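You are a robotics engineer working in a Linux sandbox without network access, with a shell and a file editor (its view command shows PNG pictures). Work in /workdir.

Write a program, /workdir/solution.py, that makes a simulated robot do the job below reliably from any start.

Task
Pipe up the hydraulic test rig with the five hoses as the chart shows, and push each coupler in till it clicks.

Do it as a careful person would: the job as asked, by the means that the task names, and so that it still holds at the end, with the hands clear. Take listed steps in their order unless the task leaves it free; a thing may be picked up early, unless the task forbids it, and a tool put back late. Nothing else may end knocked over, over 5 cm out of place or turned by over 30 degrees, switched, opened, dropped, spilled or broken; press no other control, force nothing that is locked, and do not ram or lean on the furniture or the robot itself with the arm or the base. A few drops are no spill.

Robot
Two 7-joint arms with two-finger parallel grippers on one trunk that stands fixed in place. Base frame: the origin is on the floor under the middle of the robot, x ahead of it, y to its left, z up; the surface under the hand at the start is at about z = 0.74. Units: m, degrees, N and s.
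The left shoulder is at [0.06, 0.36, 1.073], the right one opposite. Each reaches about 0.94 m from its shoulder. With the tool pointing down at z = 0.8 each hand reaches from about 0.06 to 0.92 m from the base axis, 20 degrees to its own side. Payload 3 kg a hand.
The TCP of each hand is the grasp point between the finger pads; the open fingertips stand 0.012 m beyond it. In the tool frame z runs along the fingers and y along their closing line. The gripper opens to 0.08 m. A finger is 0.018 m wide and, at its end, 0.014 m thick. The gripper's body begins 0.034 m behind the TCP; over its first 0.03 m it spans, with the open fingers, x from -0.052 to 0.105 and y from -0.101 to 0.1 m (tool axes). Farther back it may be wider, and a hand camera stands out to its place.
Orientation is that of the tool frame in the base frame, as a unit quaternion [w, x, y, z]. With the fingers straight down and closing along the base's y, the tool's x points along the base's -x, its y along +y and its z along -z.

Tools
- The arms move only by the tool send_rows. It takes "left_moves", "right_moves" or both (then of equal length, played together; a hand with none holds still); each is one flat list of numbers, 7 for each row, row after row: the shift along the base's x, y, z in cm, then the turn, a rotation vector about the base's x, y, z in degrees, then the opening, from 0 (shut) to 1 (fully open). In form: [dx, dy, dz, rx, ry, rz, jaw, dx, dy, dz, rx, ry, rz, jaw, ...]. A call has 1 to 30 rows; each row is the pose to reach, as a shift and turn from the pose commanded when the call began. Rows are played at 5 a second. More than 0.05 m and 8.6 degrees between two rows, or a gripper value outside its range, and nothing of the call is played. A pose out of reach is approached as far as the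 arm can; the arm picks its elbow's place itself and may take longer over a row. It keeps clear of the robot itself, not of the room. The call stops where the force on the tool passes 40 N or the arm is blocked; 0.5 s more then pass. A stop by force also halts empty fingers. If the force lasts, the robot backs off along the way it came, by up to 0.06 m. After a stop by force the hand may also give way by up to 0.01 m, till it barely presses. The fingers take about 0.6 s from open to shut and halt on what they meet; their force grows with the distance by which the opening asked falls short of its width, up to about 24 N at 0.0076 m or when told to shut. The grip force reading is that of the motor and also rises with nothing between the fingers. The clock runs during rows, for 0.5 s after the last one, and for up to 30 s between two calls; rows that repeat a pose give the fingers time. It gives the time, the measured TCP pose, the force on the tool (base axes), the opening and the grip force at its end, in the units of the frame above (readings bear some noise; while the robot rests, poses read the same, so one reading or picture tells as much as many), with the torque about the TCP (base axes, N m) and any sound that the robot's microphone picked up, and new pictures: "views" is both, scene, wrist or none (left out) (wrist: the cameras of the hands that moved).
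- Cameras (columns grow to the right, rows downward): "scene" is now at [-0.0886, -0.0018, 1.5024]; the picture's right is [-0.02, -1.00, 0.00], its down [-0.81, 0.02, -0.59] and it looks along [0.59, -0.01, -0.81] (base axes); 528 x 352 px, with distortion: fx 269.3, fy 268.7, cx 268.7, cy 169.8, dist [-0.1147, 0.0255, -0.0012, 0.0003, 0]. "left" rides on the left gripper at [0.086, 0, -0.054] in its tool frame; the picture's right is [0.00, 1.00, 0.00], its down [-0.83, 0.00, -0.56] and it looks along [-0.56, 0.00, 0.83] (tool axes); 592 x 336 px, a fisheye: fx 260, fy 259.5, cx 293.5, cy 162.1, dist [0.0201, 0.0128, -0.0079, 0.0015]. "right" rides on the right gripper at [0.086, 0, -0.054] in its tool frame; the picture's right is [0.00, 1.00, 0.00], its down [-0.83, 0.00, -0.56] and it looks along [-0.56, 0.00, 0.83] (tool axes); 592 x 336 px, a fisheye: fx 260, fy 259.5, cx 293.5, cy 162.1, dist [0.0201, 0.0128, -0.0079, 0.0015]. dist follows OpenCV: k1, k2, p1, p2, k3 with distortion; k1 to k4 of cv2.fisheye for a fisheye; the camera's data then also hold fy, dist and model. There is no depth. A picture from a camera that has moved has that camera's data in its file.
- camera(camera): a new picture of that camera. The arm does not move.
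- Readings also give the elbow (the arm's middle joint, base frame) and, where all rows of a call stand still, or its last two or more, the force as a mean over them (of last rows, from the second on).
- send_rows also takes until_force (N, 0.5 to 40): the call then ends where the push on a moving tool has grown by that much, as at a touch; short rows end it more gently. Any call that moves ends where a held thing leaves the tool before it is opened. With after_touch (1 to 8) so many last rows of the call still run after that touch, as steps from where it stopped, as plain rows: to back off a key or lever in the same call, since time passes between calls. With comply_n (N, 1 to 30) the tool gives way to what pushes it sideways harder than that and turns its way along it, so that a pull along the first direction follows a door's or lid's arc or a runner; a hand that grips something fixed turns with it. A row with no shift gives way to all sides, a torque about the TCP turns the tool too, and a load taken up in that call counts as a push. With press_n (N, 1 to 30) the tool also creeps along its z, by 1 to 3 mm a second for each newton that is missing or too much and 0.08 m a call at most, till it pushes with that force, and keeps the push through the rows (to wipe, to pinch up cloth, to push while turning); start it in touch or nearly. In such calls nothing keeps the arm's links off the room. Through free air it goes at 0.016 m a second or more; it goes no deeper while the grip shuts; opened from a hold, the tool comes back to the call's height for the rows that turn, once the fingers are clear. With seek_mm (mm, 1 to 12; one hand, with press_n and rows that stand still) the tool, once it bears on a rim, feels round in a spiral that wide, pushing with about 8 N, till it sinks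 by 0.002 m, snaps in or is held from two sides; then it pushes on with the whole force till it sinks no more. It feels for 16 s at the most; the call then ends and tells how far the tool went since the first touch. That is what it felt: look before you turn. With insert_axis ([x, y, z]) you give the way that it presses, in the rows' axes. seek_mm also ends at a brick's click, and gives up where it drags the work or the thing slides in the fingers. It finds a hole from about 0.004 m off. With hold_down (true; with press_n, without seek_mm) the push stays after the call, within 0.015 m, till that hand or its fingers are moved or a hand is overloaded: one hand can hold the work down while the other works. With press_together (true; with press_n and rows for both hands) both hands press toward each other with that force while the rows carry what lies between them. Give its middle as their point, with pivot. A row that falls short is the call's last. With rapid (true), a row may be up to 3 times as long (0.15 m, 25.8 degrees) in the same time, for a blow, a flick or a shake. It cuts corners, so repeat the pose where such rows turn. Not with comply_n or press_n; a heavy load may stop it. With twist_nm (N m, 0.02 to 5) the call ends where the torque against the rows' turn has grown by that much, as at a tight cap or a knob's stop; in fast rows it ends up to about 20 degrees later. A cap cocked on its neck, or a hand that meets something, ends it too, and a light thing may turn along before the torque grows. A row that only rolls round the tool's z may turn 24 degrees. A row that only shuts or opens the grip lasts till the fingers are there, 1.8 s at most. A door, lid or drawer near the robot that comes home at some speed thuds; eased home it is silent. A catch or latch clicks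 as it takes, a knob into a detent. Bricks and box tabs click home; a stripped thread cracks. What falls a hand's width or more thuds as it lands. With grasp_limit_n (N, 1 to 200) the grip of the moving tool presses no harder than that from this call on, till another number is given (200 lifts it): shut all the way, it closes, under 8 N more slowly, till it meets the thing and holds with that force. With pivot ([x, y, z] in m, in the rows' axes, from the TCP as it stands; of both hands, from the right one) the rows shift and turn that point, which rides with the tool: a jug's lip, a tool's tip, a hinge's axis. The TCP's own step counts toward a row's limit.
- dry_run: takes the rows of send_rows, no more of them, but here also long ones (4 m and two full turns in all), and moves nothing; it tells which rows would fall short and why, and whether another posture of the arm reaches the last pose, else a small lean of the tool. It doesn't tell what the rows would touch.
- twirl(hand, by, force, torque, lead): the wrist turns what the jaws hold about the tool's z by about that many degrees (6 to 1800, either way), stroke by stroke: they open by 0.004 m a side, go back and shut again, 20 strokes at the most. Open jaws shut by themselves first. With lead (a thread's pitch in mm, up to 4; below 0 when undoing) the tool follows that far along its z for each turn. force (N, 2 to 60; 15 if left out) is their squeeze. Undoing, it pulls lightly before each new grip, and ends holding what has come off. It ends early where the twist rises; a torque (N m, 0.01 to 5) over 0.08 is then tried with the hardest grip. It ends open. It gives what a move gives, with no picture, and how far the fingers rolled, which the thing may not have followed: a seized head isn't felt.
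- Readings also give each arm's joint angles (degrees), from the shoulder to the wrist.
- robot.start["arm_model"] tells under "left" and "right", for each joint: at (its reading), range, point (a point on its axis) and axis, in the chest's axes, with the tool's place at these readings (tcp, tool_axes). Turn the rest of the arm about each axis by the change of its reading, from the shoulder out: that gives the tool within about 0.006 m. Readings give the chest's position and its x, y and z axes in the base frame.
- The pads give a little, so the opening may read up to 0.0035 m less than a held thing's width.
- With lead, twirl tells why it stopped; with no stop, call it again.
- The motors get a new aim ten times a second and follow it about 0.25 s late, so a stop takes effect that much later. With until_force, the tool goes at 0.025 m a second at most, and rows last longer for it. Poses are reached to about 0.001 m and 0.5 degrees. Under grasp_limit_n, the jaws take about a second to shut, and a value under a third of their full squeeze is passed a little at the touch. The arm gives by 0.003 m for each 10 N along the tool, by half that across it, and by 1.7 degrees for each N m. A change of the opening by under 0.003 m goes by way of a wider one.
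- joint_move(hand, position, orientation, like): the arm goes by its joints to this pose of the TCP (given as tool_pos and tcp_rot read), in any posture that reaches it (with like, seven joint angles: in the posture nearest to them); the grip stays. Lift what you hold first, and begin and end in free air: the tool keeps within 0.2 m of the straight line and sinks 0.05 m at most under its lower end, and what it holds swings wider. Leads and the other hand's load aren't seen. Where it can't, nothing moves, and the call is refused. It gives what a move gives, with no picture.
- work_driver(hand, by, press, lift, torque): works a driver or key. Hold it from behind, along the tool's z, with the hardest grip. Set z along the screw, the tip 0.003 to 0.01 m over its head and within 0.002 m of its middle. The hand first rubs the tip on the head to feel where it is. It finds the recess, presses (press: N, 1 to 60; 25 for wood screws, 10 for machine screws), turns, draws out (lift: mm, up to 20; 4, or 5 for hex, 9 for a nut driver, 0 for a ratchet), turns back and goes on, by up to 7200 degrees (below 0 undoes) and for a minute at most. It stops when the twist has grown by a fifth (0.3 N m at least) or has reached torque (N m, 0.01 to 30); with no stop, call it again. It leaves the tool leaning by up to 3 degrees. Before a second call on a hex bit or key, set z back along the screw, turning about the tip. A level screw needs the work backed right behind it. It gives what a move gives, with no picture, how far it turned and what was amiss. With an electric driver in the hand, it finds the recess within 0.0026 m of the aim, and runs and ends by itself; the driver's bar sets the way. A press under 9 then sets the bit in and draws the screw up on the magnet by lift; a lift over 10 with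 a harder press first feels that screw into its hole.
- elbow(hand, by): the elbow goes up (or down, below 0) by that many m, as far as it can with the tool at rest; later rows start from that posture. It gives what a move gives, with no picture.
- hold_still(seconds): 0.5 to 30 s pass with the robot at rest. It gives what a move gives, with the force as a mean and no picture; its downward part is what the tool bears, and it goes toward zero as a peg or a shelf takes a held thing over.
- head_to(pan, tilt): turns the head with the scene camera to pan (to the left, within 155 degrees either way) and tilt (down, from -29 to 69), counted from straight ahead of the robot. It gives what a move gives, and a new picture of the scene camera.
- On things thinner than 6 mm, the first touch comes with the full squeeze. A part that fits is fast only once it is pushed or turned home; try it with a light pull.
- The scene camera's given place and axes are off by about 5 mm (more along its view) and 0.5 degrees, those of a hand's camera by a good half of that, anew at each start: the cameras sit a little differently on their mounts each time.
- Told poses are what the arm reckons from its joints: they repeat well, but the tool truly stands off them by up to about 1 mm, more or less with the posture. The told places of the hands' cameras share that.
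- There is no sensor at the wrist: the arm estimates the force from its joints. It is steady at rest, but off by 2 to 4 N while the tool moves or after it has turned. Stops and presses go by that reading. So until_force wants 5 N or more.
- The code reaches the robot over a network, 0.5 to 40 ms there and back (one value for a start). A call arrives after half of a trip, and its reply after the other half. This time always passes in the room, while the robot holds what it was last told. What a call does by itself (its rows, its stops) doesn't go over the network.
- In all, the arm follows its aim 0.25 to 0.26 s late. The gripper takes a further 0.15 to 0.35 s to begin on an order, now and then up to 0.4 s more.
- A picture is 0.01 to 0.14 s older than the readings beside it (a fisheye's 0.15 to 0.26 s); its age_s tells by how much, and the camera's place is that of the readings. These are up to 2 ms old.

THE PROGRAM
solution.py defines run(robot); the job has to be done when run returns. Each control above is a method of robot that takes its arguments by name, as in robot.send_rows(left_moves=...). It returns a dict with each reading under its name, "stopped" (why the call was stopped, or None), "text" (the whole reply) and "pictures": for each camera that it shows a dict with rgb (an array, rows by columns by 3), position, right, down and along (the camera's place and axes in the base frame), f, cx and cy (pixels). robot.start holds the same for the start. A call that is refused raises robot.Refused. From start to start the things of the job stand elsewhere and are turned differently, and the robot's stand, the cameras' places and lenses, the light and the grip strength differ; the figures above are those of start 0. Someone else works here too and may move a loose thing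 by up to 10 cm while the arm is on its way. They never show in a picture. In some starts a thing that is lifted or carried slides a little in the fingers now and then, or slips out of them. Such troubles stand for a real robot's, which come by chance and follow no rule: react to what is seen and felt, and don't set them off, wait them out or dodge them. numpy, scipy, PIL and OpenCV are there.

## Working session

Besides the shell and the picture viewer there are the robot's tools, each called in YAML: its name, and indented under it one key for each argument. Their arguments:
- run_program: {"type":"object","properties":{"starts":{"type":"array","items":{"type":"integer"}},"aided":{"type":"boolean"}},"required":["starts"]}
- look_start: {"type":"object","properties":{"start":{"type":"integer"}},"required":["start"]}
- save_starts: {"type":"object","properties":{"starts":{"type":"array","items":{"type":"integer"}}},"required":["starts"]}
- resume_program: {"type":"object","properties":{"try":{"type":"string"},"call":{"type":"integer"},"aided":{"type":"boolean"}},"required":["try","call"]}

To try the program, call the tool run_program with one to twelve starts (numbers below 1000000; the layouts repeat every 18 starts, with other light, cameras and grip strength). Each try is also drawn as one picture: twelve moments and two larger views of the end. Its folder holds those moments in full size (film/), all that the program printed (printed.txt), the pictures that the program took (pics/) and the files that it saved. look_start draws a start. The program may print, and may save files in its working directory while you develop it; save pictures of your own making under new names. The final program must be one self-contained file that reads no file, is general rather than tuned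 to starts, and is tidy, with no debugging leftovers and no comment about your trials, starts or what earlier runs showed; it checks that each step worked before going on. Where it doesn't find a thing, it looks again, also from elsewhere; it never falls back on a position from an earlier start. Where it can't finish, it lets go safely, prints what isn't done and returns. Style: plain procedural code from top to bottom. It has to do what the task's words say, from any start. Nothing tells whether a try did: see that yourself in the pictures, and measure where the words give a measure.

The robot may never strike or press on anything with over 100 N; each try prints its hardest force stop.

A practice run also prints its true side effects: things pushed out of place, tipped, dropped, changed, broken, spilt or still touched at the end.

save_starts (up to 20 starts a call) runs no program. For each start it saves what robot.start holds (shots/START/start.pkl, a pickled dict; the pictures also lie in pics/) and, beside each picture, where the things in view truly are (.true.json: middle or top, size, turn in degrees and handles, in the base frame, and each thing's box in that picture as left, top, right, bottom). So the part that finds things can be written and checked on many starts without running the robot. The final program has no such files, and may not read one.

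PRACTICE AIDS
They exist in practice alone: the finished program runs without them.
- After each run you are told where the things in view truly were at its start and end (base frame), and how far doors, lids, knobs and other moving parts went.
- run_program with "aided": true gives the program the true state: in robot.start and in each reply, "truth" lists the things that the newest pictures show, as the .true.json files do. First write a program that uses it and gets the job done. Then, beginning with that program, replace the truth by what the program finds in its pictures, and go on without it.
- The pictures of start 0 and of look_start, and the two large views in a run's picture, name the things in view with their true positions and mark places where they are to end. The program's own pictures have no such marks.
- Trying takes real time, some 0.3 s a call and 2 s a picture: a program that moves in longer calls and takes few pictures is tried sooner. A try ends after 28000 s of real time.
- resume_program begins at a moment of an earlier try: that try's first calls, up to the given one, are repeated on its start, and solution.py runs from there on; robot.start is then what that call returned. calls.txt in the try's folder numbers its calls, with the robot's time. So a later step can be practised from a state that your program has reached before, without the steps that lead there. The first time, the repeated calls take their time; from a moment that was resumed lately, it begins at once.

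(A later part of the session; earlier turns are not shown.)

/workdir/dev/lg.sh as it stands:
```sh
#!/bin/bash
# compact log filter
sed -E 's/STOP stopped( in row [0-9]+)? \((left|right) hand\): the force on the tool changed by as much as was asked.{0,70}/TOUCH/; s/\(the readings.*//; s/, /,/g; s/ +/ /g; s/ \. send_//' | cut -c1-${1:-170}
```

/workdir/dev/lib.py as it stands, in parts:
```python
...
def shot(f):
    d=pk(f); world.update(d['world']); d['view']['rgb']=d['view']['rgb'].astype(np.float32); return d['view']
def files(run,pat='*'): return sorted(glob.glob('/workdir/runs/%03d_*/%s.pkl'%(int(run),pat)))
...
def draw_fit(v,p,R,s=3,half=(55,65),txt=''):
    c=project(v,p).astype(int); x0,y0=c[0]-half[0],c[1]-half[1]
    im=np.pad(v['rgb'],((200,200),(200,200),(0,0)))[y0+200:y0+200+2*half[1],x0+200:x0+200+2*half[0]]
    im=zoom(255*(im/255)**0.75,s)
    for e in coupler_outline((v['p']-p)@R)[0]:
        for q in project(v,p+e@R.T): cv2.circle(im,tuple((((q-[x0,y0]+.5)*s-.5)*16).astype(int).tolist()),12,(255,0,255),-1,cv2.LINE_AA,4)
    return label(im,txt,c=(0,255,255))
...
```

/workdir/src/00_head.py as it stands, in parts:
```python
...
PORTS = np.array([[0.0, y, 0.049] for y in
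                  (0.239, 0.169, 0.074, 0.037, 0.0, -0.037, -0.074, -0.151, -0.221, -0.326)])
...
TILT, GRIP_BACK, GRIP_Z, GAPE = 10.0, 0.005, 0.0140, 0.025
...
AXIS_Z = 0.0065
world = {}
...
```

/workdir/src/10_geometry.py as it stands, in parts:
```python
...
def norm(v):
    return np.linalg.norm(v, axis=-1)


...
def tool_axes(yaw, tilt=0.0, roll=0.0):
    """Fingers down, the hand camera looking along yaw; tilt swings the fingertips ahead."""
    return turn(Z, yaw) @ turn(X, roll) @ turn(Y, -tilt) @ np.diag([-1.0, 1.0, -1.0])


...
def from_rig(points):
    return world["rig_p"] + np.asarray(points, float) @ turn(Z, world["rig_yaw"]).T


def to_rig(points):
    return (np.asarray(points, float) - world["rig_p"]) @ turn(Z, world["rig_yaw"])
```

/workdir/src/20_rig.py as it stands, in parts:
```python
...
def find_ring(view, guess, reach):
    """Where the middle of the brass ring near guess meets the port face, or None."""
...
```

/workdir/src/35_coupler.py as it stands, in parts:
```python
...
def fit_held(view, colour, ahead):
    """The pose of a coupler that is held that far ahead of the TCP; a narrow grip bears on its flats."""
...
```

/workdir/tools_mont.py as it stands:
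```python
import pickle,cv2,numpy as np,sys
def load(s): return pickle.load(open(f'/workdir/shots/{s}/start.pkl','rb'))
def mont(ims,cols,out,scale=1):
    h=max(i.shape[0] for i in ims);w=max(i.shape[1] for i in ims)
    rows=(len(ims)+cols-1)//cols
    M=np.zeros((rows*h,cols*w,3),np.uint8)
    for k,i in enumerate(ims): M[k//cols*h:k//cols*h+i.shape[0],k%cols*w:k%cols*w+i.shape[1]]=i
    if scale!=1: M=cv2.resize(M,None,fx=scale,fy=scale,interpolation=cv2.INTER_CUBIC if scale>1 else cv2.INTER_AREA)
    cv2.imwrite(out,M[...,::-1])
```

View /workdir/tmp/a.png

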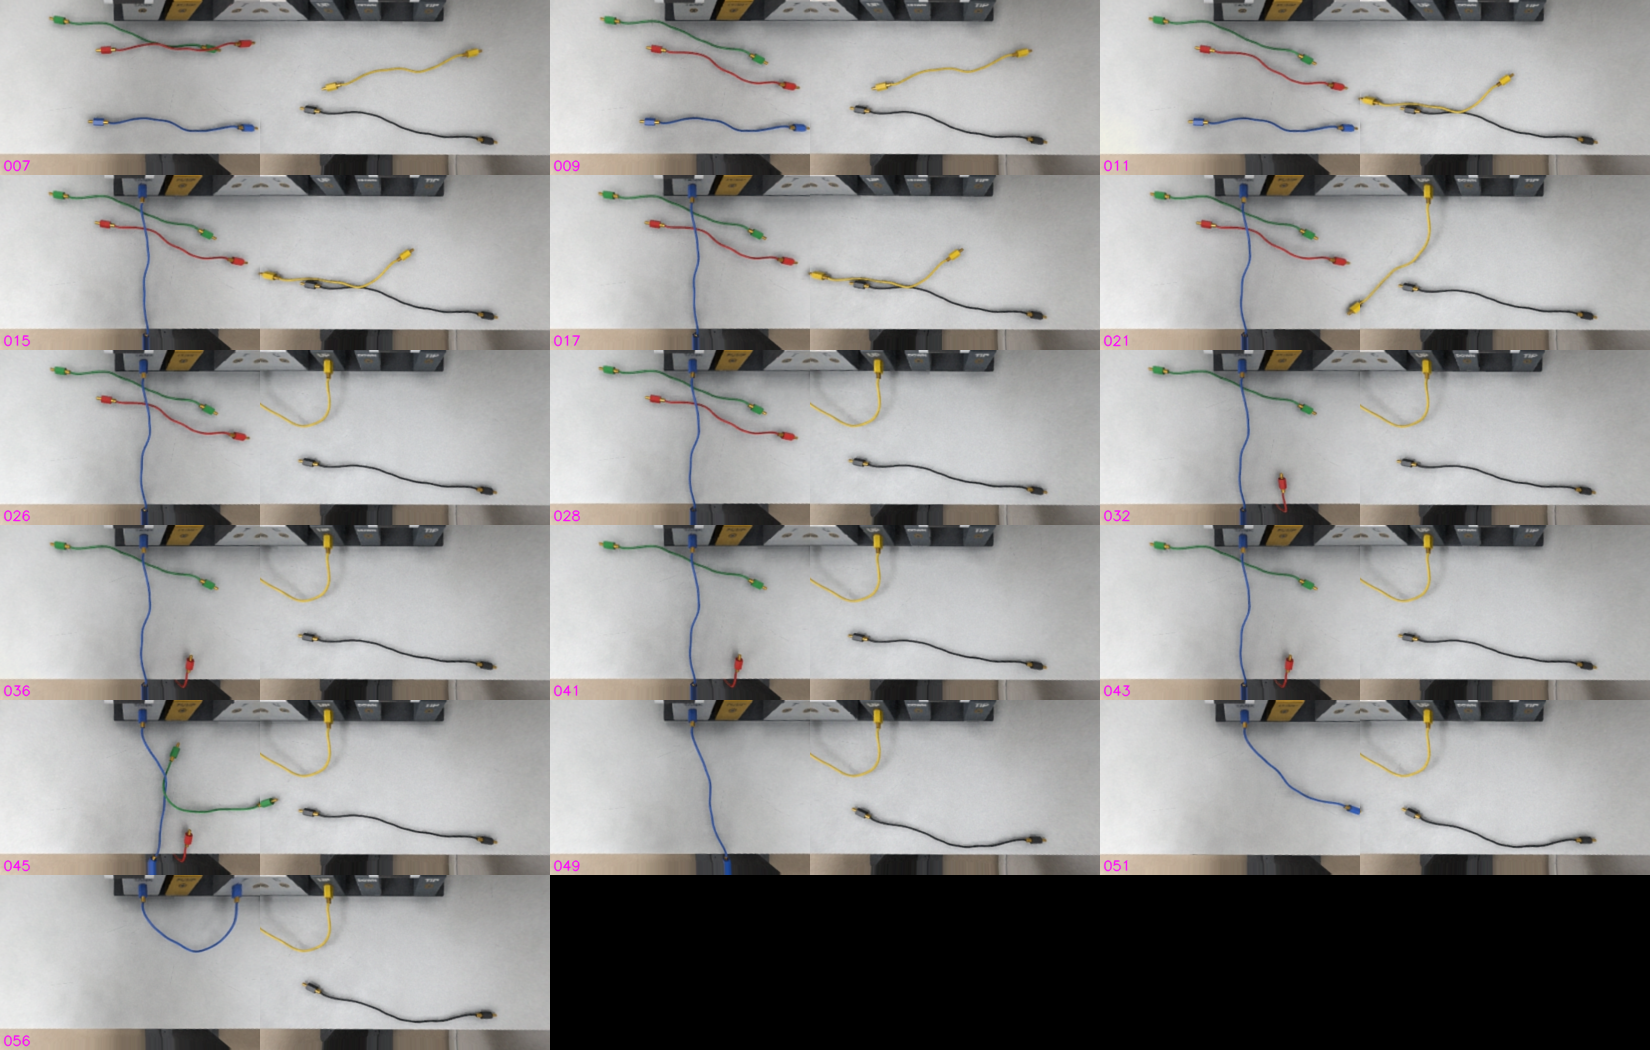

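```bash
cd /workdir && for d in 013_start0 013_start5 013_start6; do echo == $d; grep -B9 "FAILED.*does not click" runs/$d/log.txt | sed -E 's/ q( -?[0-9]+){7}//' | dev/lg.sh 200 | grep -v "pic "; done
```

```text
== 013_start0
[286 c152] fit red [-0. 0. 0.3 4.3 -2.1 0. ] sharp 2.02 tone 0.75 0.70
[286 c152] ring [ 0. 0. -0.1] ahead 0.0052
[287 c153] l [-33.7,169.5,55.6] F [0.2,-2.7,-0.7] w 0.0136 24.0 
[289 c154] l [-22.2,168.6,55.7] F [0.6,-1.1,-0.1] w 0.0136 23.9 TOUCH
[289 c154] depth [ 3. -0.3 -0.2] offset [-0.5 -0.5 0.3]
[291 c155] l [-17.2,168.5,55.3] F [3.8,-0.4,-1.9] w 0.0134 24.1 TOUCH
[291 c155] pushed [ 8. -0.4 -0.6] False
[293 c156] l [-13.1,168.6,55.1] F [-0.5,-0.2,1.1] w 0.0131 24.0 TOUCH
[293 c156] pushed [12.1 -0.3 -0.8] False
[293 c156] FAILED the red coupler does not click in PUMP
--
[446 c239] fit green [-0. -0.1 0.5 -8.9 -3.2 0. ] sharp 1.94 tone 0.73 0.89
[446 c239] ring [0. 0.2 0.4] ahead 0.0051
[447 c240] r [-33.8,-220.8,56.0] F [-1.8,0.2,0.6] w 0.0134 24.2 
[449 c241] r [-23.5,-221.1,56.2] F [-0.2,-1.5,-0.9] w 0.0134 23.7 TOUCH
[450 c242] r [-22.7,-221.5,56.1] F [3.3,0.1,-0.9] w 0.0134 23.8 TOUCH
[450 c242] depth [ 2.3 -0.8 0.1] offset [-0.2 0.1 -0. ]
[452 c243] r [-18.8,-221.1,54.6] F [0.8,-0.1,0.2] w 0.013 23.8 TOUCH
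[452 c243] pushed [ 6.2 -0.4 -1.4] False
[452 c243] FAILED the green coupler does not click in DOWN
== 013_start5
[126 c79] l [-65.0,168.4,56.4] F [0.0,2.2,0.6] w 0.0132 44.9 
[126 c80] fit red [ 0. -0.1 4.3 -5.8 -2.6 0.1] sharp 1.91 tone 0.94 0.68
[126 c80] ring [ 0. -0. -0.4] ahead 0.0047
[127 c81] l [-33.7,168.9,51.2] F [-1.6,1.3,0.7] w 0.0132 45.2 
[130 c82] l [-21.0,168.7,51.1] F [1.2,-0.7,-0.9] w 0.0132 45.5 TOUCH
[130 c82] depth [ 3.7 -0.3 -0.4] offset [-0. 0.1 0.3]
[131 c83] l [-17.8,168.8,48.4] F [2.0,2.3,-2.6] w 0.012 44.6 TOUCH
[131 c83] pushed [ 6.9 -0.2 -3.1] False
[131 c83] FAILED the red coupler does not click in PUMP
--
[407 c240] fit yellow [-0. -0. 0.2 6.3 -1.2 -0.1] sharp 1.87 tone 0.72 0.91
[407 c240] ring [ 0. -0.1 0. ] ahead 0.0046
[408 c241] r [-33.3,-151.3,56.0] F [-1.0,1.6,-1.8] w 0.0132 45.0 
[410 c242] r [-25.5,-151.4,56.4] F [1.0,-1.5,-1.0] w 0.0132 45.5 TOUCH
[411 c243] r [-22.4,-151.4,56.4] F [0.8,-1.8,-2.9] w 0.012 45.1 TOUCH
[411 c243] depth [ 2.2 -0.3 -0.1] offset [-0.3 0.2 0.5]
[413 c244] r [-19.0,-151.4,56.9] F [0.7,0.7,0.4] w 0.012 44.9 TOUCH
[413 c244] pushed [ 5.6 -0.3 0.4] False
[413 c244] FAILED the yellow coupler does not click in UP
== 013_start6
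[46 c31] fit green [ 0. 0. -1.5 6.7 -6.3 -0. ] sharp 1.80 tone 0.75 0.93
[46 c31] fit green [ 0.3 0. -1.3 6.8 7.6 -0.1] sharp 1.84 tone 0.74 0.90
[46 c31] ring [-0. 0.4 -0.1] ahead 0.0051
[48 c32] r [-34.0,-220.0,58.3] F [0.9,0.6,2.9] w 0.0132 33.3 
[50 c33] r [-22.7,-220.9,57.8] F [2.4,-0.1,-0.2] w 0.0118 33.8 TOUCH
[51 c34] r [-22.2,-220.9,57.8] F [2.5,0.0,-0.2] w 0.0118 33.9 TOUCH
[51 c34] depth [ 2.3 -0.3 0.1] offset [ 0.5 -0.6 -0.6]
[52 c35] r [-19.6,-221.1,56.6] F [3.4,-0.1,-1.6] w 0.0118 34.0 TOUCH
[52 c35] pushed [ 4.9 -0.5 -1.1] False
[52 c35] FAILED the green coupler does not click in DOWN
--
[350 c208] fit blue [ 0. 0. 0.3 7.4 -1.8 0.1] sharp 2.03 tone 0.90 0.68
[350 c208] ring [-0. 0.1 -0.3] ahead 0.0052
[351 c209] l [-33.9,239.3,55.8] F [-2.7,1.4,-0.1] w 0.0132 33.3 
[353 c210] l [-26.4,239.0,56.1] F [-0.3,-0.1,1.6] w 0.0118 33.7 TOUCH
[354 c211] l [-22.6,239.1,56.0] F [3.2,0.0,-1.4] w 0.0118 33.9 TOUCH
[354 c211] depth [2.5 0.1 0.2] offset [-0.2 -0.3 0. ]
[356 c212] l [-20.9,239.0,55.1] F [-1.1,-0.9,-1.7] w 0.0118 34.5 TOUCH
[356 c212] pushed [ 4.2 0. -0.7] False
[356 c212] FAILED the blue coupler does not click in TANK
--
[396 c234] l [-65.0,239.1,56.2] F [0.5,-0.3,-0.8] w 0.0135 33.9 
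[396 c235] fit blue [ 0. 0.2 0.2 6.7 -2.4 0.1] sharp 2.11 tone 0.87 0.68
[396 c235] ring [-0. 0. -0.2] ahead 0.0049
[398 c236] l [-33.6,239.3,55.5] F [0.8,-0.7,-2.5] w 0.0135 34.2 
[400 c237] l [-22.0,239.1,55.4] F [2.8,1.0,1.2] w 0.0135 33.7 TOUCH
[400 c237] depth [ 2.9 0.2 -0.4] offset [-0.3 -0.5 0.3]
[402 c238] l [-17.9,239.0,54.2] F [0.7,0.2,-2.2] w 0.0132 34.0 TOUCH
[402 c238] pushed [ 7. 0.1 -1.6] False
[402 c238] FAILED the blue coupler does not click in TANK
```

```bash
cd /workdir && cat dev/ins.py; python3 dev/ins.py 013
```

```text
import sys,re,glob
for d in sorted(sum([glob.glob('/workdir/runs/%s*'%a) for a in sys.argv[1:]],[])):
    print('==',d[14:]); line=None; w=None
    for l in open(d+'/log.txt'):
        l=re.sub(r'^\[.*?\] ','',l.strip()); l=re.sub(r' +',' ',l).replace('[ ','[').replace(' ]',']')
        m=re.search(r' F (\[.*?\]) w (\S+) (\S+)',l)
        if m: F=eval(m.group(1)); w='%.1f'%(float(m.group(2))*1000); g=m.group(3); T='T' if 'as much' in l else '-'
        if l.startswith('PLAN'): port=l.split('] ')[1].split()[0]
        if l.startswith('pic') and line: print(line); line=None
        if l.startswith('pic') and 'held' in l: line='%s %s %s%s w%s g%s'%(l.split()[1],l.split()[2][5:8],l.split()[3][0],port,w,g[:2])
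        elif line and l.startswith('fit'): v=l.split('[')[1].split(']')[0].split(); line+=' fit x%s y%s z%s p%s'%(v[0],v[1],v[2],v[4])
        elif line and l.startswith('ring None'): line+=' noring'
        elif line and l.startswith(('depth','pushed')): line+=' %s[%s]%s%s'%(l[0],l.split('[')[1].split(']')[0],T if T=='T' else 'F%.0f'%F[0],' SNAP' if 'True' in l else '')
        elif line and l.startswith('pull'): line+=' w%s %s'%(w,l.split()[1])
    if line: print(line)
== 013_start0
14 blu lTANK w13.9 g23 fit x-0. y0.1 z1. p0.6 d[4.9 -0.4 -0.4]T p[10.9 -0.1 0.]T SNAP w13.8 True
20 yel rUP w14.1 g24 fit x0. y0.2 z0.7 p0.6 d[4.8 -0.5 -0.]T p[11.9 -0.3 -1.5]F2 SNAP w13.8 True
24 yel rA w12.0 g24 fit x0. y0.2 z-2.1 p6.8 fit x0.1 y0.3 z-2. p-12.3 d[1.5 0.1 -0.9]T
25 yel rA w12.0 g24 fit x0. y0.1 z-2.5 p-1.7 d[4.4 -0.6 -0.]T p[10.1 -0.4 0.8]T SNAP w12.0 True
31 red lPUMP w13.6 g23 fit x-0. y0. z0.3 p-2.1 d[3. -0.3 -0.2]T p[8. -0.4 -0.6]T p[12.1 -0.3 -0.8]T
35 red rPUMP w12.3 g23 fit x0. y-0. z3.4 p-10.4 fit x0.9 y-0. z3.6 p9.1
48 gre rDOWN w13.4 g24 fit x-0. y-0.1 z0.5 p-3.2 d[2.3 -0.8 0.1]T p[6.2 -0.4 -1.4]T
55 blu lT w12.5 g23 fit x0. y-0. z1.7 p2. d[4.8 0.2 0.1]T p[10.6 0.1 0.1]T SNAP w12.3 True
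== 013_start1
10 blu lTANK w13.4 g33 fit x0. y-0.1 z-0. p-0.3 d[3.7 0.2 -0.5]T p[10.1 0.2 -0.4]T SNAP w13.4 True
14 blu lT w13.6 g32 fit x0. y0. z1.5 p3.1 d[3.3 0.5 0.2]T p[9. 0.5 -0.6]T SNAP w13.4 True
18 yel rUP w13.7 g33 fit x-0. y-0. z1.8 p0.2 d[3.4 0.2 0.3]T p[8.8 0.4 -0.3]T SNAP w13.6 True
22 yel rA w13.6 g33 fit x-0. y-0.1 z0.2 p2.4 d[3.6 0.4 -1.1]T p[9. 0.7 -0.5]T SNAP w12.0 True
26 bla rTIP w12.2 g33 fit x-0. y0.1 z1.5 p-3.4 d[3.8 0.9 -0.5]T p[8.9 0.5 0.1]T SNAP w12.2 True
36 gre rDOWN w11.9 g33 fit x-0. y-0.1 z-4. p-1.1 d[3.9 0.5 -0.3]T p[9. 0.5 -0.1]T SNAP w11.8 True
42 red rPUMP w11.9 g33 fit x0. y-0.2 z-3.1 p-3.5 d[4.5 0.3 -0.4]T p[10.3 0.6 0.2]T SNAP w11.8 True
46 red lP w13.4 g32 fit x0. y0. z-0.5 p-0.2 d[4.6 0.3 -0.3]T p[10.3 0.5 -0.5]T SNAP w13.3 True
== 013_start2
10 bla rC w13.8 g30 fit x-0. y0.1 z1.5 p0.1 d[3.8 0.1 -0.]T p[9.3 0.4 -0.7]T SNAP w13.0 True
14 bla rTIP w13.8 g31 fit x-0. y0. z1.1 p1.9 d[3.4 -0.2 -0.2]T p[8.9 0.1 -0.7]T SNAP w13.8 True
18 blu lTANK w13.5 g31 fit x-0. y0. z0.6 p1. d[4.2 0.4 0.4]T p[9.1 0.5 0.1]T SNAP w13.5 True
22 blu lT w13.8 g30 fit x-0. y0. z1. p2.1 d[4.9 0.4 0.]T p[10.1 0.7 -0.4]T SNAP w13.8 True
28 red lP w13.5 g31 fit x-0. y0.1 z-0.5 p-3.1 d[0.9 0.3 0.3]T
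29 red lP w13.5 g30 fit x-0. y0.1 z-0.2 p-2.8 d[-2.5 0.4 0.]T
30 red lP w13.5 g30 fit x-0. y0.1 z-1.1 p-6.8 fit x-0.3 y0.1 z-0.7 p11.9 d[4. 0.2 -0.8]T p[10.3 0.4 -0.6]T SNAP w13.5 True
34 red lPUMP w13.5 g30 fit x-0. y0.1 z0.9 p1.1 d[1.2 0.5 -0.]T
35 red lPUMP w13.5 g31 fit x0. y0.1 z1.3 p0.8 d[-3.2 0.1 -0.5]T
36 red lPUMP w13.5 g31 fit x-0. y0.1 z0.2 p-0. d[5.6 0.5 -0.8]T p[11.1 0.5 -0.9]T SNAP w13.5 True
40 yel rUP w13.5 g30 fit x0. y0. z0.6 p1.3 d[2.1 0.1 0.2]T p[8.9 0.5 0.1]T SNAP w13.5 True
44 yel rA w13.8 g30 fit x-0. y-0. z0.7 p3.3 d[3.3 -0. -0.2]T p[8.9 0.1 -0.6]T SNAP w13.5 True
50 gre rDOWN w14.0 g30 fit x-0. y0. z0.9 p4.8 d[4.2 0.2 -0.2]T p[10.2 0.4 -1.5]T SNAP w13.8 True
54 gre rB w13.8 g31 fit x0. y-0. z1.2 p2.3 d[3.3 0.1 -0.9]T p[8.9 0.2 -1.2]T SNAP w13.0 True
== 013_start4
10 gre rDOWN w13.4 g42 fit x0. y0. z1.4 p0.4 d[3.1 -0.1 -0.4]T p[8.7 0.2 -0.4]T SNAP w13.4 True
16 gre rB w13.4 g42 fit x0. y0.1 z1.6 p-2.2 d[3.7 0.2 0.1]T p[8.1 0.1 0.4]T p[9.9 0.1 0.7]T SNAP w12.0 True
22 red rPUMP w13.4 g41 fit x0. y0.1 z0.9 p1.4 d[3.2 -0.1 -0.6]T p[9.6 -0. -0.6]T SNAP w13.4 True
28 red lP w13.4 g41 fit x-0. y0. z1.1 p3.9 d[2.5 0.7 0.1]T p[8.3 0.4 -0.1]T SNAP w13.4 True
32 blu lTANK w13.4 g41 fit x-0. y0.1 z0.5 p3. d[3.5 0.5 -0.1]T p[9.4 0.2 -0.5]T SNAP w13.4 True
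36 blu lT w13.4 g42 fit x0. y-0. z1.4 p3.2 d[2.3 0.5 -0.3]T p[8.1 0.4 -0.9]T SNAP w13.4 True
44 yel rUP w13.4 g41 fit x-0. y0. z0.9 p1.5 d[3.9 -0.2 -0.5]T p[9.6 0.2 -0.5]T SNAP w13.4 True
48 yel rA w13.4 g42 fit x-0. y0.1 z0.5 p-1.3 d[3.5 -0.2 -0.3]T p[9.9 0.1 -0.]T SNAP w13.4 True
52 bla rTIP w13.4 g41 fit x-0. y0.1 z0.7 p1.4 d[4.1 0.4 -0.5]T p[9.5 0.3 -0.5]T SNAP w13.4 True
56 bla rC w13.4 g42 fit x-0. y0. z1.4 p-2.2 d[4.2 -0. -0.1]T p[9.4 0.4 -0.6]T SNAP w13.4 True
== 013_start5
10 blu lTANK w13.2 g45 fit x0. y-0.1 z0.4 p-1.2 d[2.9 -0.5 -0.2]T p[7.8 -0.3 -0.2]T SNAP w13.2 True
14 blu lT w13.6 g45 fit x-0. y-0.1 z1. p-0.1 d[3.4 -0.5 -0.2]T p[8.8 -0.6 -0.5]T SNAP w13.6 True
18 red lPUMP w13.2 g44 fit x0. y-0.1 z4.3 p-2.6 d[3.7 -0.3 -0.4]T p[6.9 -0.2 -3.1]T
22 red lPUMP w13.6 g45 fit x0. y-0. z1.5 p0.2 d[2.6 -0. -0.1]T p[7.7 -0.3 -0.3]T SNAP w13.6 True
28 red lP w11.6 g45 fit x0. y0. z-2.5 p-2.6 d[2.4 -0.2 0.2]T p[6.5 -0.3 0.4]T SNAP w11.6 True
32 gre rDOWN w13.6 g45 fit x0. y0.3 z1.3 p1.3 d[3. -0.1 -0.3]T p[8.7 -0.2 -0.3]T SNAP w13.6 True
36 gre rB w12.0 g44 fit x-0. y0.2 z1.5 p-3.1 d[3.7 -0.3 -0.5]T p[9. 0. 0.]T SNAP w12.0 True
44 yel rUP w13.2 g45 fit x-0. y-0. z0.2 p-1.2 d[2.2 -0.3 -0.1]T p[5.6 -0.3 0.4]T
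48 yel rUP w11.6 g44 fit x0. y0.3 z-0.9 p0.1 d[1.8 -0.1 -0.5]T
49 yel rUP w11.6 g45 fit x0. y0.5 z-0.1 p-2.4 d[-5.2 0.4 -0.7]T
50 yel rUP w11.6 g45 fit x-0. y0.6 z-2. p-3.7 d[3.5 0.3 -0.5]T p[10.6 0.4 -0.4]T SNAP w11.6 True
54 yel rA w13.6 g44 fit x0. y0.2 z-1.2 p2.1 d[2.9 -0.5 -1.2]T p[10.7 -0.6 -1.]F0 SNAP w13.2 True
58 bla rTIP w13.2 g44 fit x-0. y0.3 z1. p-2.8 d[1.6 -0. -0.4]T
59 bla rTIP w11.6 g44 fit x0. y0.1 z-0.5 p-7.8 fit x0.7 y0.1 z-1.3 p11.5 d[0.5 -0.6 -0.2]T
60 bla rTIP w11.6 g45 fit x-0. y0.1 z-0.2 p-9.4 fit x0.7 y0.1 z-0.8 p9.8 d[0.3 -0.3 -0.7]T
61 bla rTIP w11.6 g45 fit x0. y0.2 z-0.3 p-8.2 fit x0.8 y0.2 z-0.9 p10.9 d[-4.8 0.8 -0.6]T
62 bla rTIP w11.6 g45 fit x0. y-0. z-2.2 p-10.1 fit x-0.1 y-0. z-2.6 p9.1 d[-0.3 0.4 -0.1]T
66 bla rTIP w13.6 g44 fit x-0. y0.2 z1.2 p1.2 d[3.6 -0.3 -0.4]T p[9. -0.6 -0.2]T SNAP w13.6 True
== 013_start6
10 gre rDOWN w13.2 g34 fit x0. y0. z-1.5 p-6.3 fit x0.3 y0. z-1.3 p7.6 d[2.3 -0.3 0.1]T p[4.9 -0.5 -1.1]T
14 gre rDOWN w13.5 g34 fit x-0. y0.1 z1.7 p-4.7 d[4.5 -0.2 -0.2]T p[8.3 -0.2 -0.3]T p[12.4 -0.2 0.3]T SNAP w13.5 True
18 gre rB w12.0 g34 fit x-0. y0.3 z2. p-2.1 d[4.5 0.3 -0.6]T p[9.6 0.3 -0.3]T SNAP w12.0 True
22 yel rUP w13.5 g34 fit x0. y0. z1.4 p1.5 d[3.4 -0.1 0.2]T p[9.2 -0.2 -0.]T SNAP w13.5 True
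26 yel rA w13.5 g33 fit x-0. y0.1 z1. p-0.7 d[5.1 -0.3 -0.]T p[11.1 -0.2 0.3]T SNAP w12.3 True
30 bla rTIP w13.5 g34 fit x0. y0.2 z0.8 p0.1 d[3.2 0.2 -0.1]T p[8.6 0.1 0.1]T SNAP w13.5 True
34 bla rC w13.5 g34 fit x0. y0.2 z1.5 p-1. d[4.1 -0.1 -0.8]T p[7.8 -0.2 -1.8]T p[11.2 -0.2 -1.5]T SNAP w12.0 True
40 blu lTANK w13.2 g33 fit x0. y0. z0.3 p-1.8 d[2.5 0.1 0.2]T p[4.2 0. -0.7]T
44 blu lTANK w13.5 g33 fit x0. y0.2 z0.2 p-2.4 d[2.9 0.2 -0.4]T p[7. 0.1 -1.6]T
48 blu lTANK w13.5 g34 fit x-0. y0.2 z1.3 p2.3 d[2.6 0.4 -0.2]T p[8.6 0.5 -1.3]T SNAP w13.5 True
52 blu lT w13.5 g33 fit x0. y0.2 z0.7 p2.2 d[2.2 0.3 0.2]T p[8.4 0.4 -0.1]T SNAP w13.5 True
56 red lPUMP w13.5 g34 fit x-0. y0.1 z1. p1.6 d[3.9 0.3 0.2]T p[9.1 0.3 -0.2]T SNAP w13.5 True
60 red lP w13.5 g34 fit x0. y0.1 z0.8 p1.8 d[4. 0.1 -0.3]T p[9. 0.1 -0.6]T SNAP w13.5 True
```

```bash
cd /workdir && cat dev/evh.py; cat > tmp/t.py <<'E'
import sys; sys.path.insert(0,'/workdir'); exec(open('/workdir/dev/lib.py').read())
ims=[]
for run,n in [(0,31),(0,48),(5,18),(5,44),(6,10),(6,40),(6,44),(2,28),(2,34),(5,58),(6,56),(6,60),(2,18),(4,44),(4,52)]:
    f=glob.glob('runs/013_start%d/%03d_*.pkl'%(run,n))[0]; v=shot(f); c=f.split('_')[-1][:-4]
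    p,R,m=fit_held(v,c,0.005)
    ims.append(draw_fit(v,p,R,4,(42,55),'%d/%d %.1f'%(run,n,m)))
mont(ims,5,'tmp/a.png')
print([t for t in world['_truth'] if 'black' in str(t)])
E
python3 tmp/t.py
```

```text
import sys; sys.path.insert(0,'/workdir'); exec(open('/workdir/dev/lib.py').read())
from multiprocessing import Pool
cv2.setNumThreads(1)
def one(f):
    v=shot(f); col=f[:-4].split('_')[-1]
    R0=v['tool_R']@tool_axes(0,TILT).T; p0=v['tool_p']+R0@[GRIP_BACK,0,AXIS_Z-GRIP_Z]
    o=min([o for o in world['_truth'] if o['name']==col+' hose coupler'],key=lambda o:norm(o['centre']-p0))
    o=dict(o,centre=o['centre']-0.001*R0[:,0]); t=time.time()
    if 'fit_held' in globals(): p,R,m=fit_held(v,col,(o['centre']-v['tool_p'])@R0[:,0])
    else: p,R,m=fit_coupler(v,col,p0-0.001*R0[:,2],R0@turn(X,30*(v['width']<0.0127)),[5,2,4,10,12,1.5])
    t=time.time()-t
    return f[14:-4],v['width'],1000*(o['centre']-p0)@R0,o.get('tilt'),1000*(p-o['centre'])@R0,np.degrees(np.arcsin(-R[2,0])),m,draw_fit(v,p,R,2,half=(44,48),txt=f[23:-4]),t,o
if __name__=='__main__':
    fs=sum([files(r,'*held*')+files(r,'*probe*') for r in sys.argv[1].split(',')],[])
    res=Pool(2).map(one,fs)
    E=np.array([np.r_[r[4],r[5]-(90-r[3]),r[5]] for r in res]); med=np.median(E,0)
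    print(len(res),'median',med.round(2),'mad',(1.48*np.median(abs(E-med),0)).round(2),'sd',E.std(0).round(2),'t',np.mean([r[8] for r in res]).round(2),'min match',np.sort([r[6] for r in res])[:5].round(2))
    bad=np.argsort(-(abs(E-med)[:,:4]/[2,1,.7,2]).max(1))[:12]
    for i in bad: r=res[i]; print(r[0],r[1],'true',r[2].round(1),r[3],'err',r[4].round(1),'pitch %.1f m %.2f'%r[5:7])
    mont([res[i][7] for i in bad],6,'tmp/a.png')
[{'name': 'black hose', 'centre': [0.414, -0.105, 0.755], 'corners': [[0.402, 0.051, 0.746], [0.44, -0.209, 0.776], [0.483, -0.22, 0.79], [0.402, 0.051, 0.746]], 'top_z': 0.791}, {'name': 'black hose coupler', 'centre': [0.405, 0.069, 0.747], 'size': [0.013, 0.015, 0.04], 'yaw': -9.0, 'tilt': 91, 'foot_top_z': [0.737, 0.757]}, {'name': 'black hose coupler', 'centre': [0.502, -0.221, 0.79], 'size': [0.013, 0.015, 0.04], 'yaw': -92.0, 'tilt': 91, 'foot_top_z': [0.78, 0.8]}]
```

View /workdir/tmp/a.png

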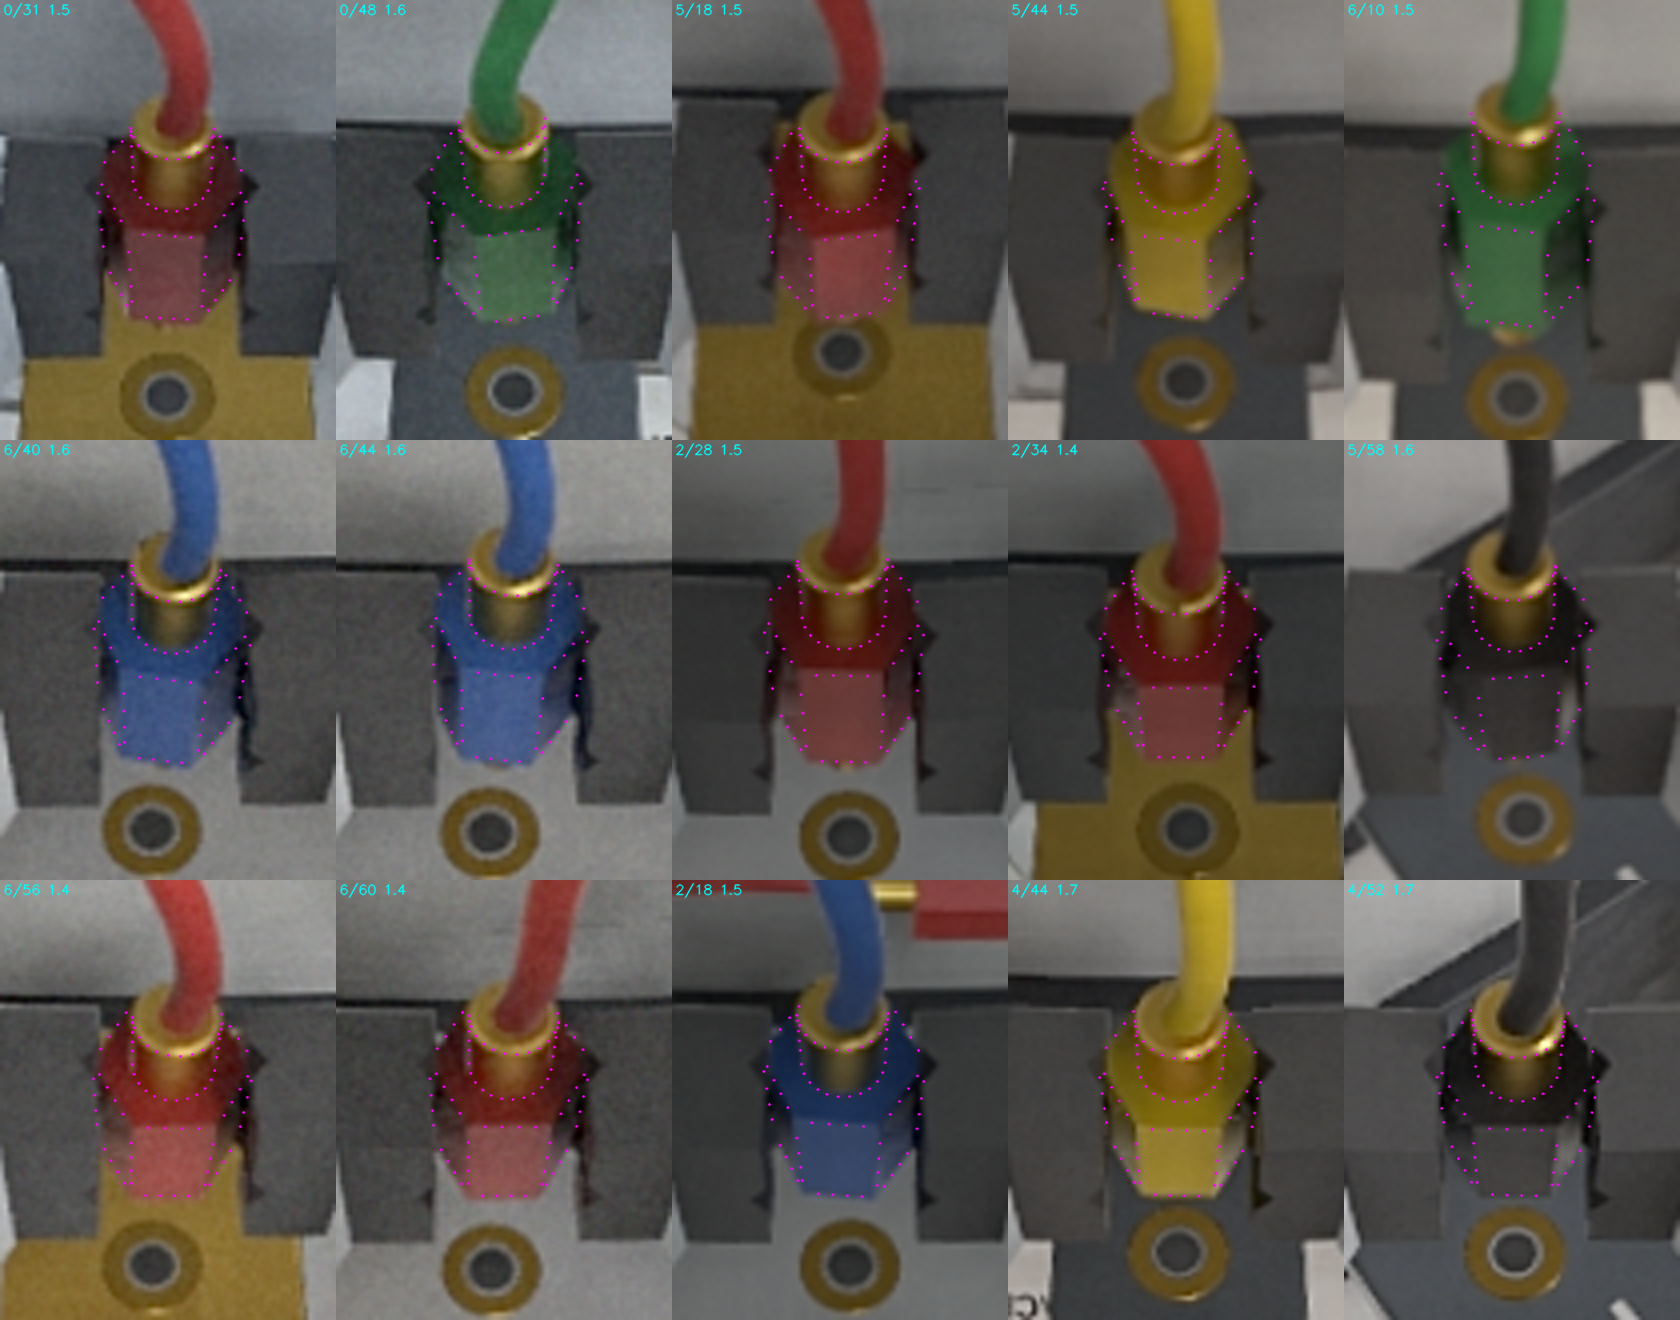

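```bash
cd /workdir && cat > dev/tip.py <<'E'
import sys,re; sys.path.insert(0,'/workdir'); exec(open('/workdir/dev/lib.py').read())
from multiprocessing import Pool
cv2.setNumThreads(1)
def info(f):
    n=int(os.path.basename(f)[:3]); L=open(os.path.dirname(f)+'/log.txt').read()
    seg=L.split('pic %d held'%n)[1].split('] pic ')[0]
    m=re.search(r'ahead (\S+)',seg); d=re.search(r'depth \[ *(\S+)',seg)
    return (float(m.group(1)) if m else None),(float(d.group(1)) if d else None),('pull True' in seg)
def one(f):
    v=shot(f); col=f[:-4].split('_')[-1]; ahead,depth,ok=info(f)
    if ahead is None: return None
    R0=v['tool_R']@tool_axes(0,TILT).T; p0=v['tool_p']+R0@[0,0,AXIS_Z-GRIP_Z]
    o=min([o for o in world['_truth'] if o['name']==col+' hose coupler'],key=lambda o:norm(o['centre']-p0))
    p,R,m=fit_held(v,col,ahead)
    ring=None
    for port in PORTS:
        if abs(port[1]-to_rig(p0)[1])<.012: ring=find_ring(v,from_rig(port),0.005)
    pit=np.degrees(np.arcsin(-R[2,0])); tp=90-o['tilt']
    return dict(f=f[14:-4],ok=ok,depth=depth,ahead=ahead*1000,true=1000*(o['centre']-p0)@R0,fit=1000*(p-p0)@R0,pit=pit,tp=tp,w=v['width']*1000,
        tipz=1000*(p[2]-o['centre'][2])-20*(np.sin(np.radians(pit))-np.sin(np.radians(tp))),ringz=None if ring is None else 1000*(ring[2]-0.7895),m=m)
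if __name__=='__main__':
    res=[r for r in Pool(2).map(one,sum([files(r,'*held*') for r in sys.argv[1].split(',')],[])) if r]
    for r in sorted(res,key=lambda r:(r['ok'],r['tipz']-(r['ringz'] or 0))):
        print(r['f'][4:].replace('start','').replace('_held',''),'OK' if r['ok'] else '--','d',r['depth'],'x %.1f/%.1f y %.1f/%.1f z %.1f/%.1f p %.0f/%d'%(r['fit'][0],r['true'][0],r['fit'][1],r['true'][1],r['fit'][2],r['true'][2],r['pit'],r['tp']),'tip %.1f ring %.1f'%(r['tipz'],r['ringz'] or 0))
E
python3 dev/tip.py 13
```

```text
0/024_yellow -- d 1.5 x 4.9/4.9 y 0.2/-1.2 z -3.0/-4.2 p 7/-4 tip -2.6 ring 0.3
0/035_red -- d None x 4.3/5.3 y 0.0/-0.3 z 2.4/3.0 p -11/-14 tip -1.8 ring 0.4
5/062_black -- d -0.3 x 7.5/8.3 y 0.0/-1.9 z -3.2/-2.5 p -8/-11 tip -0.4 ring 1.4
5/018_red -- d 3.7 x 4.7/6.3 y -0.1/-0.4 z 3.3/3.9 p -3/-5 tip -1.4 ring 0.2
6/010_green -- d 2.3 x 5.1/7.0 y -0.0/-0.9 z -2.5/-2.9 p -6/-11 tip -1.3 ring -0.0
0/031_red -- d 3.0 x 5.2/7.5 y 0.0/-0.8 z -0.6/-0.0 p -2/-5 tip -1.7 ring -0.4
2/028_red -- d 0.9 x 5.1/7.2 y 0.1/0.1 z -1.5/-0.3 p -3/-6 tip -2.1 ring -1.0
6/044_blue -- d 2.9 x 4.9/6.6 y 0.2/-0.6 z -0.8/-0.5 p -2/-5 tip -1.3 ring -0.2
2/034_red -- d 1.2 x 5.1/7.5 y 0.1/0.4 z -0.1/1.1 p 1/-1 tip -2.0 ring -0.9
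6/040_blue -- d 2.5 x 5.2/7.3 y 0.0/-0.1 z -0.7/-0.6 p -2/-5 tip -1.2 ring -0.2
5/060_black -- d 0.3 x 3.0/7.6 y 0.1/-2.0 z -1.2/-2.9 p -7/-12 tip 1.0 ring 1.6
2/029_red -- d -2.5 x 4.2/7.7 y 0.1/-0.1 z -1.2/-0.9 p -3/-6 tip -1.4 ring -0.9
5/059_black -- d 0.5 x 3.5/7.8 y 0.1/-1.6 z -1.5/-3.0 p -6/-10 tip 0.9 ring 1.4
5/058_black -- d 1.6 x 5.2/8.6 y 0.3/-1.8 z -0.1/-0.4 p -2/-4 tip 0.9 ring 1.3
2/035_red -- d -3.2 x 3.9/6.7 y 0.1/-0.6 z 0.3/0.7 p 1/-2 tip -1.3 ring -0.9
5/061_black -- d -4.8 x 2.7/8.3 y 0.2/-2.2 z -1.3/-2.6 p -7/-11 tip 1.1 ring 1.3
5/044_yellow -- d 2.2 x 4.6/7.0 y -0.0/-0.9 z -0.8/-1.9 p -2/-3 tip 0.5 ring 0.6
0/048_green -- d 2.3 x 5.1/7.6 y -0.0/-1.2 z -0.5/-0.8 p -3/-3 tip 0.4 ring 0.1
5/048_yellow -- d 1.8 x 5.2/9.6 y 0.3/-0.4 z -2.2/-4.3 p 0/-2 tip 1.3 ring 0.6
5/049_yellow -- d -5.2 x 3.4/9.4 y 0.5/-0.7 z -1.1/-3.6 p -2/-5 tip 1.5 ring 0.5
1/046_red OK d 4.6 x 5.1/6.7 y 0.0/0.2 z -1.5/0.2 p -0/-3 tip -2.7 ring -0.8
6/026_yellow OK d 5.1 x 5.1/5.5 y 0.1/-1.1 z -0.0/0.7 p -1/-4 tip -1.8 ring 0.1
1/022_yellow OK d 3.6 x 4.8/7.1 y -0.2/0.4 z -0.8/-0.2 p 3/0 tip -1.6 ring 0.3
5/054_yellow OK d 2.9 x 5.0/6.3 y 0.2/-0.2 z -2.2/-2.2 p 2/-1 tip -1.0 ring 0.6
2/030_red OK d 4.0 x 6.6/6.9 y 0.1/-0.6 z -2.0/-0.7 p -7/-10 tip -2.4 ring -0.8
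1/010_blue OK d 3.7 x 5.0/7.1 y -0.1/0.0 z -1.0/-0.2 p -0/-4 tip -2.2 ring -0.7
5/036_green OK d 3.7 x 4.5/6.8 y 0.2/-0.2 z 0.5/0.4 p -3/-6 tip -0.8 ring 0.6
2/054_green OK d 3.3 x 5.1/6.6 y -0.0/-0.2 z 0.2/0.9 p 2/-1 tip -1.8 ring -0.4
6/018_green OK d 4.5 x 4.5/5.9 y 0.3/-1.1 z 0.9/0.7 p -2/-6 tip -1.1 ring 0.2
2/036_red OK d 5.6 x 7.1/6.7 y 0.1/-0.5 z -0.8/0.5 p -0/-2 tip -2.0 ring -0.7
6/048_blue OK d 2.6 x 5.6/8.5 y 0.2/-0.6 z 0.3/1.2 p 2/0 tip -1.7 ring -0.4
0/014_blue OK d 4.9 x 5.0/7.2 y 0.1/-0.9 z -0.1/1.1 p 1/-1 tip -1.7 ring -0.5
4/056_black OK d 4.2 x 4.9/6.0 y 0.0/-0.5 z 0.4/0.4 p -2/-5 tip -1.0 ring 0.3
2/044_yellow OK d 3.3 x 5.1/6.7 y -0.0/-0.2 z -0.3/-0.1 p 3/0 tip -1.3 ring -0.1
2/050_green OK d 4.2 x 5.0/5.3 y 0.0/-0.1 z -0.1/0.6 p 5/3 tip -1.3 ring -0.2
4/022_red OK d 3.2 x 4.8/6.1 y 0.1/-0.9 z -0.1/-0.2 p 1/-1 tip -0.6 ring 0.5
4/016_green OK d 3.7 x 4.4/5.0 y 0.1/-0.3 z 0.7/0.2 p -3/-6 tip -0.8 ring 0.3
2/022_blue OK d 4.9 x 5.4/6.6 y 0.0/-0.5 z -0.0/1.4 p 2/0 tip -2.1 ring -1.0
1/042_red OK d 4.5 x 5.3/6.9 y -0.2/-0.6 z -4.2/-4.4 p -4/-6 tip -0.6 ring 0.4
5/010_blue OK d 2.9 x 4.8/8.7 y -0.1/0.0 z -0.6/-0.8 p -1/-5 tip -1.0 ring -0.0
4/032_blue OK d 3.5 x 5.4/8.1 y 0.1/-0.2 z -0.5/-0.4 p 3/0 tip -1.1 ring -0.1
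6/056_red OK d 3.9 x 5.5/7.8 y 0.1/-0.1 z 0.0/0.8 p 2/0 tip -1.3 ring -0.4
5/028_red OK d 2.4 x 4.7/8.1 y 0.0/0.1 z -3.4/-3.7 p -3/-6 tip -0.9 ring 0.0
6/034_black OK d 4.1 x 5.1/6.1 y 0.2/-0.7 z 0.5/0.1 p -1/-4 tip -0.7 ring 0.2
0/020_yellow OK d 4.8 x 5.1/5.0 y 0.2/-1.1 z -0.2/0.3 p 1/0 tip -0.8 ring 0.1
0/025_yellow OK d 4.4 x 3.4/5.5 y 0.1/-0.7 z -3.5/-3.9 p -2/-4 tip -0.4 ring 0.4
0/055_blue OK d 4.8 x 5.2/6.7 y -0.0/0.2 z 0.7/1.4 p 2/0 tip -1.4 ring -0.7
4/052_black OK d 4.1 x 5.6/6.8 y 0.1/-1.0 z -0.3/0.1 p 1/-1 tip -0.4 ring 0.4
4/048_yellow OK d 3.5 x 4.8/5.9 y 0.1/-0.5 z -0.5/-0.3 p -2/-2 tip -0.3 ring 0.4
6/030_black OK d 3.2 x 4.9/6.4 y 0.2/-0.5 z -0.1/0.2 p 0/-2 tip -0.6 ring 0.1
2/018_blue OK d 4.2 x 4.9/7.2 y 0.0/-0.7 z -0.3/0.6 p 1/-1 tip -1.6 ring -1.0
6/052_blue OK d 2.2 x 5.4/8.5 y 0.2/-0.7 z -0.3/-0.1 p 2/0 tip -0.9 ring -0.3
5/014_blue OK d 3.4 x 5.1/7.7 y -0.1/-0.9 z -0.0/-0.4 p -1/-2 tip -0.2 ring 0.4
1/026_black OK d 3.8 x 5.1/6.0 y 0.1/-0.6 z 0.5/1.2 p -3/-4 tip -0.6 ring -0.1
5/066_black OK d 3.6 x 5.2/7.4 y 0.2/-1.7 z 0.2/0.0 p 1/-1 tip 0.7 ring 1.2
4/036_blue OK d 2.3 x 5.0/8.5 y -0.0/-0.1 z 0.4/-0.1 p 3/-1 tip -0.8 ring -0.3
1/036_green OK d 3.9 x 5.2/6.4 y -0.1/-0.5 z -5.0/-5.2 p -1/-3 tip -0.5 ring 0.0
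1/014_blue OK d 3.3 x 4.7/8.4 y 0.0/0.2 z 0.5/0.5 p 3/0 tip -1.2 ring -0.7
4/010_green OK d 3.1 x 5.0/7.3 y 0.0/-0.4 z 0.4/-0.3 p 0/-2 tip -0.2 ring 0.3
1/018_yellow OK d 3.4 x 5.1/7.7 y -0.0/-0.6 z 0.8/0.5 p 0/-1 tip -0.2 ring 0.2
2/010_black OK d 3.8 x 5.3/6.7 y 0.1/-0.2 z 0.5/0.3 p 0/-2 tip -0.5 ring -0.1
6/060_red OK d 4.0 x 4.8/7.3 y 0.1/-0.8 z -0.2/-0.1 p 2/0 tip -0.6 ring -0.3
4/044_yellow OK d 3.9 x 5.5/6.4 y 0.0/-0.2 z -0.2/-0.8 p 2/0 tip 0.1 ring 0.5
2/040_yellow OK d 2.1 x 4.7/6.6 y 0.0/-0.0 z -0.4/-0.6 p 1/0 tip -0.3 ring -0.0
6/014_green OK d 4.5 x 5.3/5.1 y 0.1/-0.9 z 0.7/0.3 p -5/-6 tip -0.1 ring 0.2
5/032_green OK d 3.0 x 5.4/7.9 y 0.3/-1.6 z 0.3/-0.7 p 1/-1 tip 0.3 ring 0.5
5/050_yellow OK d 3.5 x 8.6/9.2 y 0.6/-0.4 z -3.0/-3.7 p -4/-5 tip 0.3 ring 0.5
2/014_black OK d 3.4 x 4.6/6.0 y 0.0/-1.2 z 0.2/0.5 p 1/0 tip -0.0 ring -0.0
4/028_red OK d 2.5 x 5.1/8.6 y 0.0/-0.2 z 0.2/-0.5 p 4/1 tip -0.3 ring -0.3
5/022_red OK d 2.6 x 4.5/7.5 y 0.0/-0.1 z 0.5/0.0 p 0/-1 tip 0.1 ring -0.0
6/022_yellow OK d 3.4 x 5.3/6.7 y 0.0/-1.0 z 0.4/-1.0 p 1/0 tip 0.9 ring 0.2
```

```bash
cd /workdir && grep -l seek runs/*/calls.txt dev/*.py 2>/dev/null; grep -h seek runs/*/calls.txt | head -5 | cut -c1-300; grep -l press_n runs/*/calls.txt; ls runs/013_start6 | head -80 | tr '\n' ' '; sed -n 30,40p runs/013_start6/calls.txt | cut -c1-250; ls dev
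```

```text
001_rig.pkl 002_ports.pkl 003_ports.pkl 004_ports.pkl 005_ports.pkl 006_chart.pkl 007_over.pkl 008_over.pkl 009_close_green.pkl 010_held_green.pkl 011_over.pkl 012_over.pkl 013_close_green.pkl 014_held_green.pkl 015_over.pkl 016_over.pkl 017_close_green.pkl 018_held_green.pkl 019_over.pkl 020_over.pkl 021_close_yellow.pkl 022_held_yellow.pkl 023_over.pkl 024_over.pkl 025_close_yellow.pkl 026_held_yellow.pkl 027_over.pkl 028_over.pkl 029_close_black.pkl 030_held_black.pkl 031_over.pkl 032_over.pkl 033_close_black.pkl 034_held_black.pkl 035_over.pkl 036_over.pkl 037_over.pkl 038_over.pkl 039_close_blue.pkl 040_held_blue.pkl 041_over.pkl 042_over.pkl 043_close_blue.pkl 044_held_blue.pkl 045_over.pkl 046_over.pkl 047_close_blue.pkl 048_held_blue.pkl 049_over.pkl 050_over.pkl 051_close_blue.pkl 052_held_blue.pkl 053_over.pkl 054_over.pkl 055_close_red.pkl 056_held_red.pkl 057_over.pkl 058_over.pkl 059_close_red.pkl 060_held_red.pkl 061_over.pkl 062_over.pkl calls.txt film film.png log.txt pics printed.txt solution.py 30 45.8 s send_rows
31 45.8 s camera
32 47.5 s send_rows
33 49.5 s send_rows
34 50.6 s send_rows
35 52.2 s send_rows
36 53.7 s send_rows
37 55.0 s send_rows
38 58.1 s send_rows
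39 59.7 s send_rows
40 61.2 s send_rows
base.py
dbg.py
e1.py
e2.py
e3.py
e4.py
e5.py
e6.py
e7.py
ed.py
evh.py
ins.py
lg.sh
lib.py
m1.py
m2.py
m3.py
p1.py
p2.py
p3.py
p4.py
p5.py
p6.py
p7.py
reg.py
seq.py
sm.sh
syn.py
t1.py
t2.py
t3.py
t4.py
t5.py
tip.py
```

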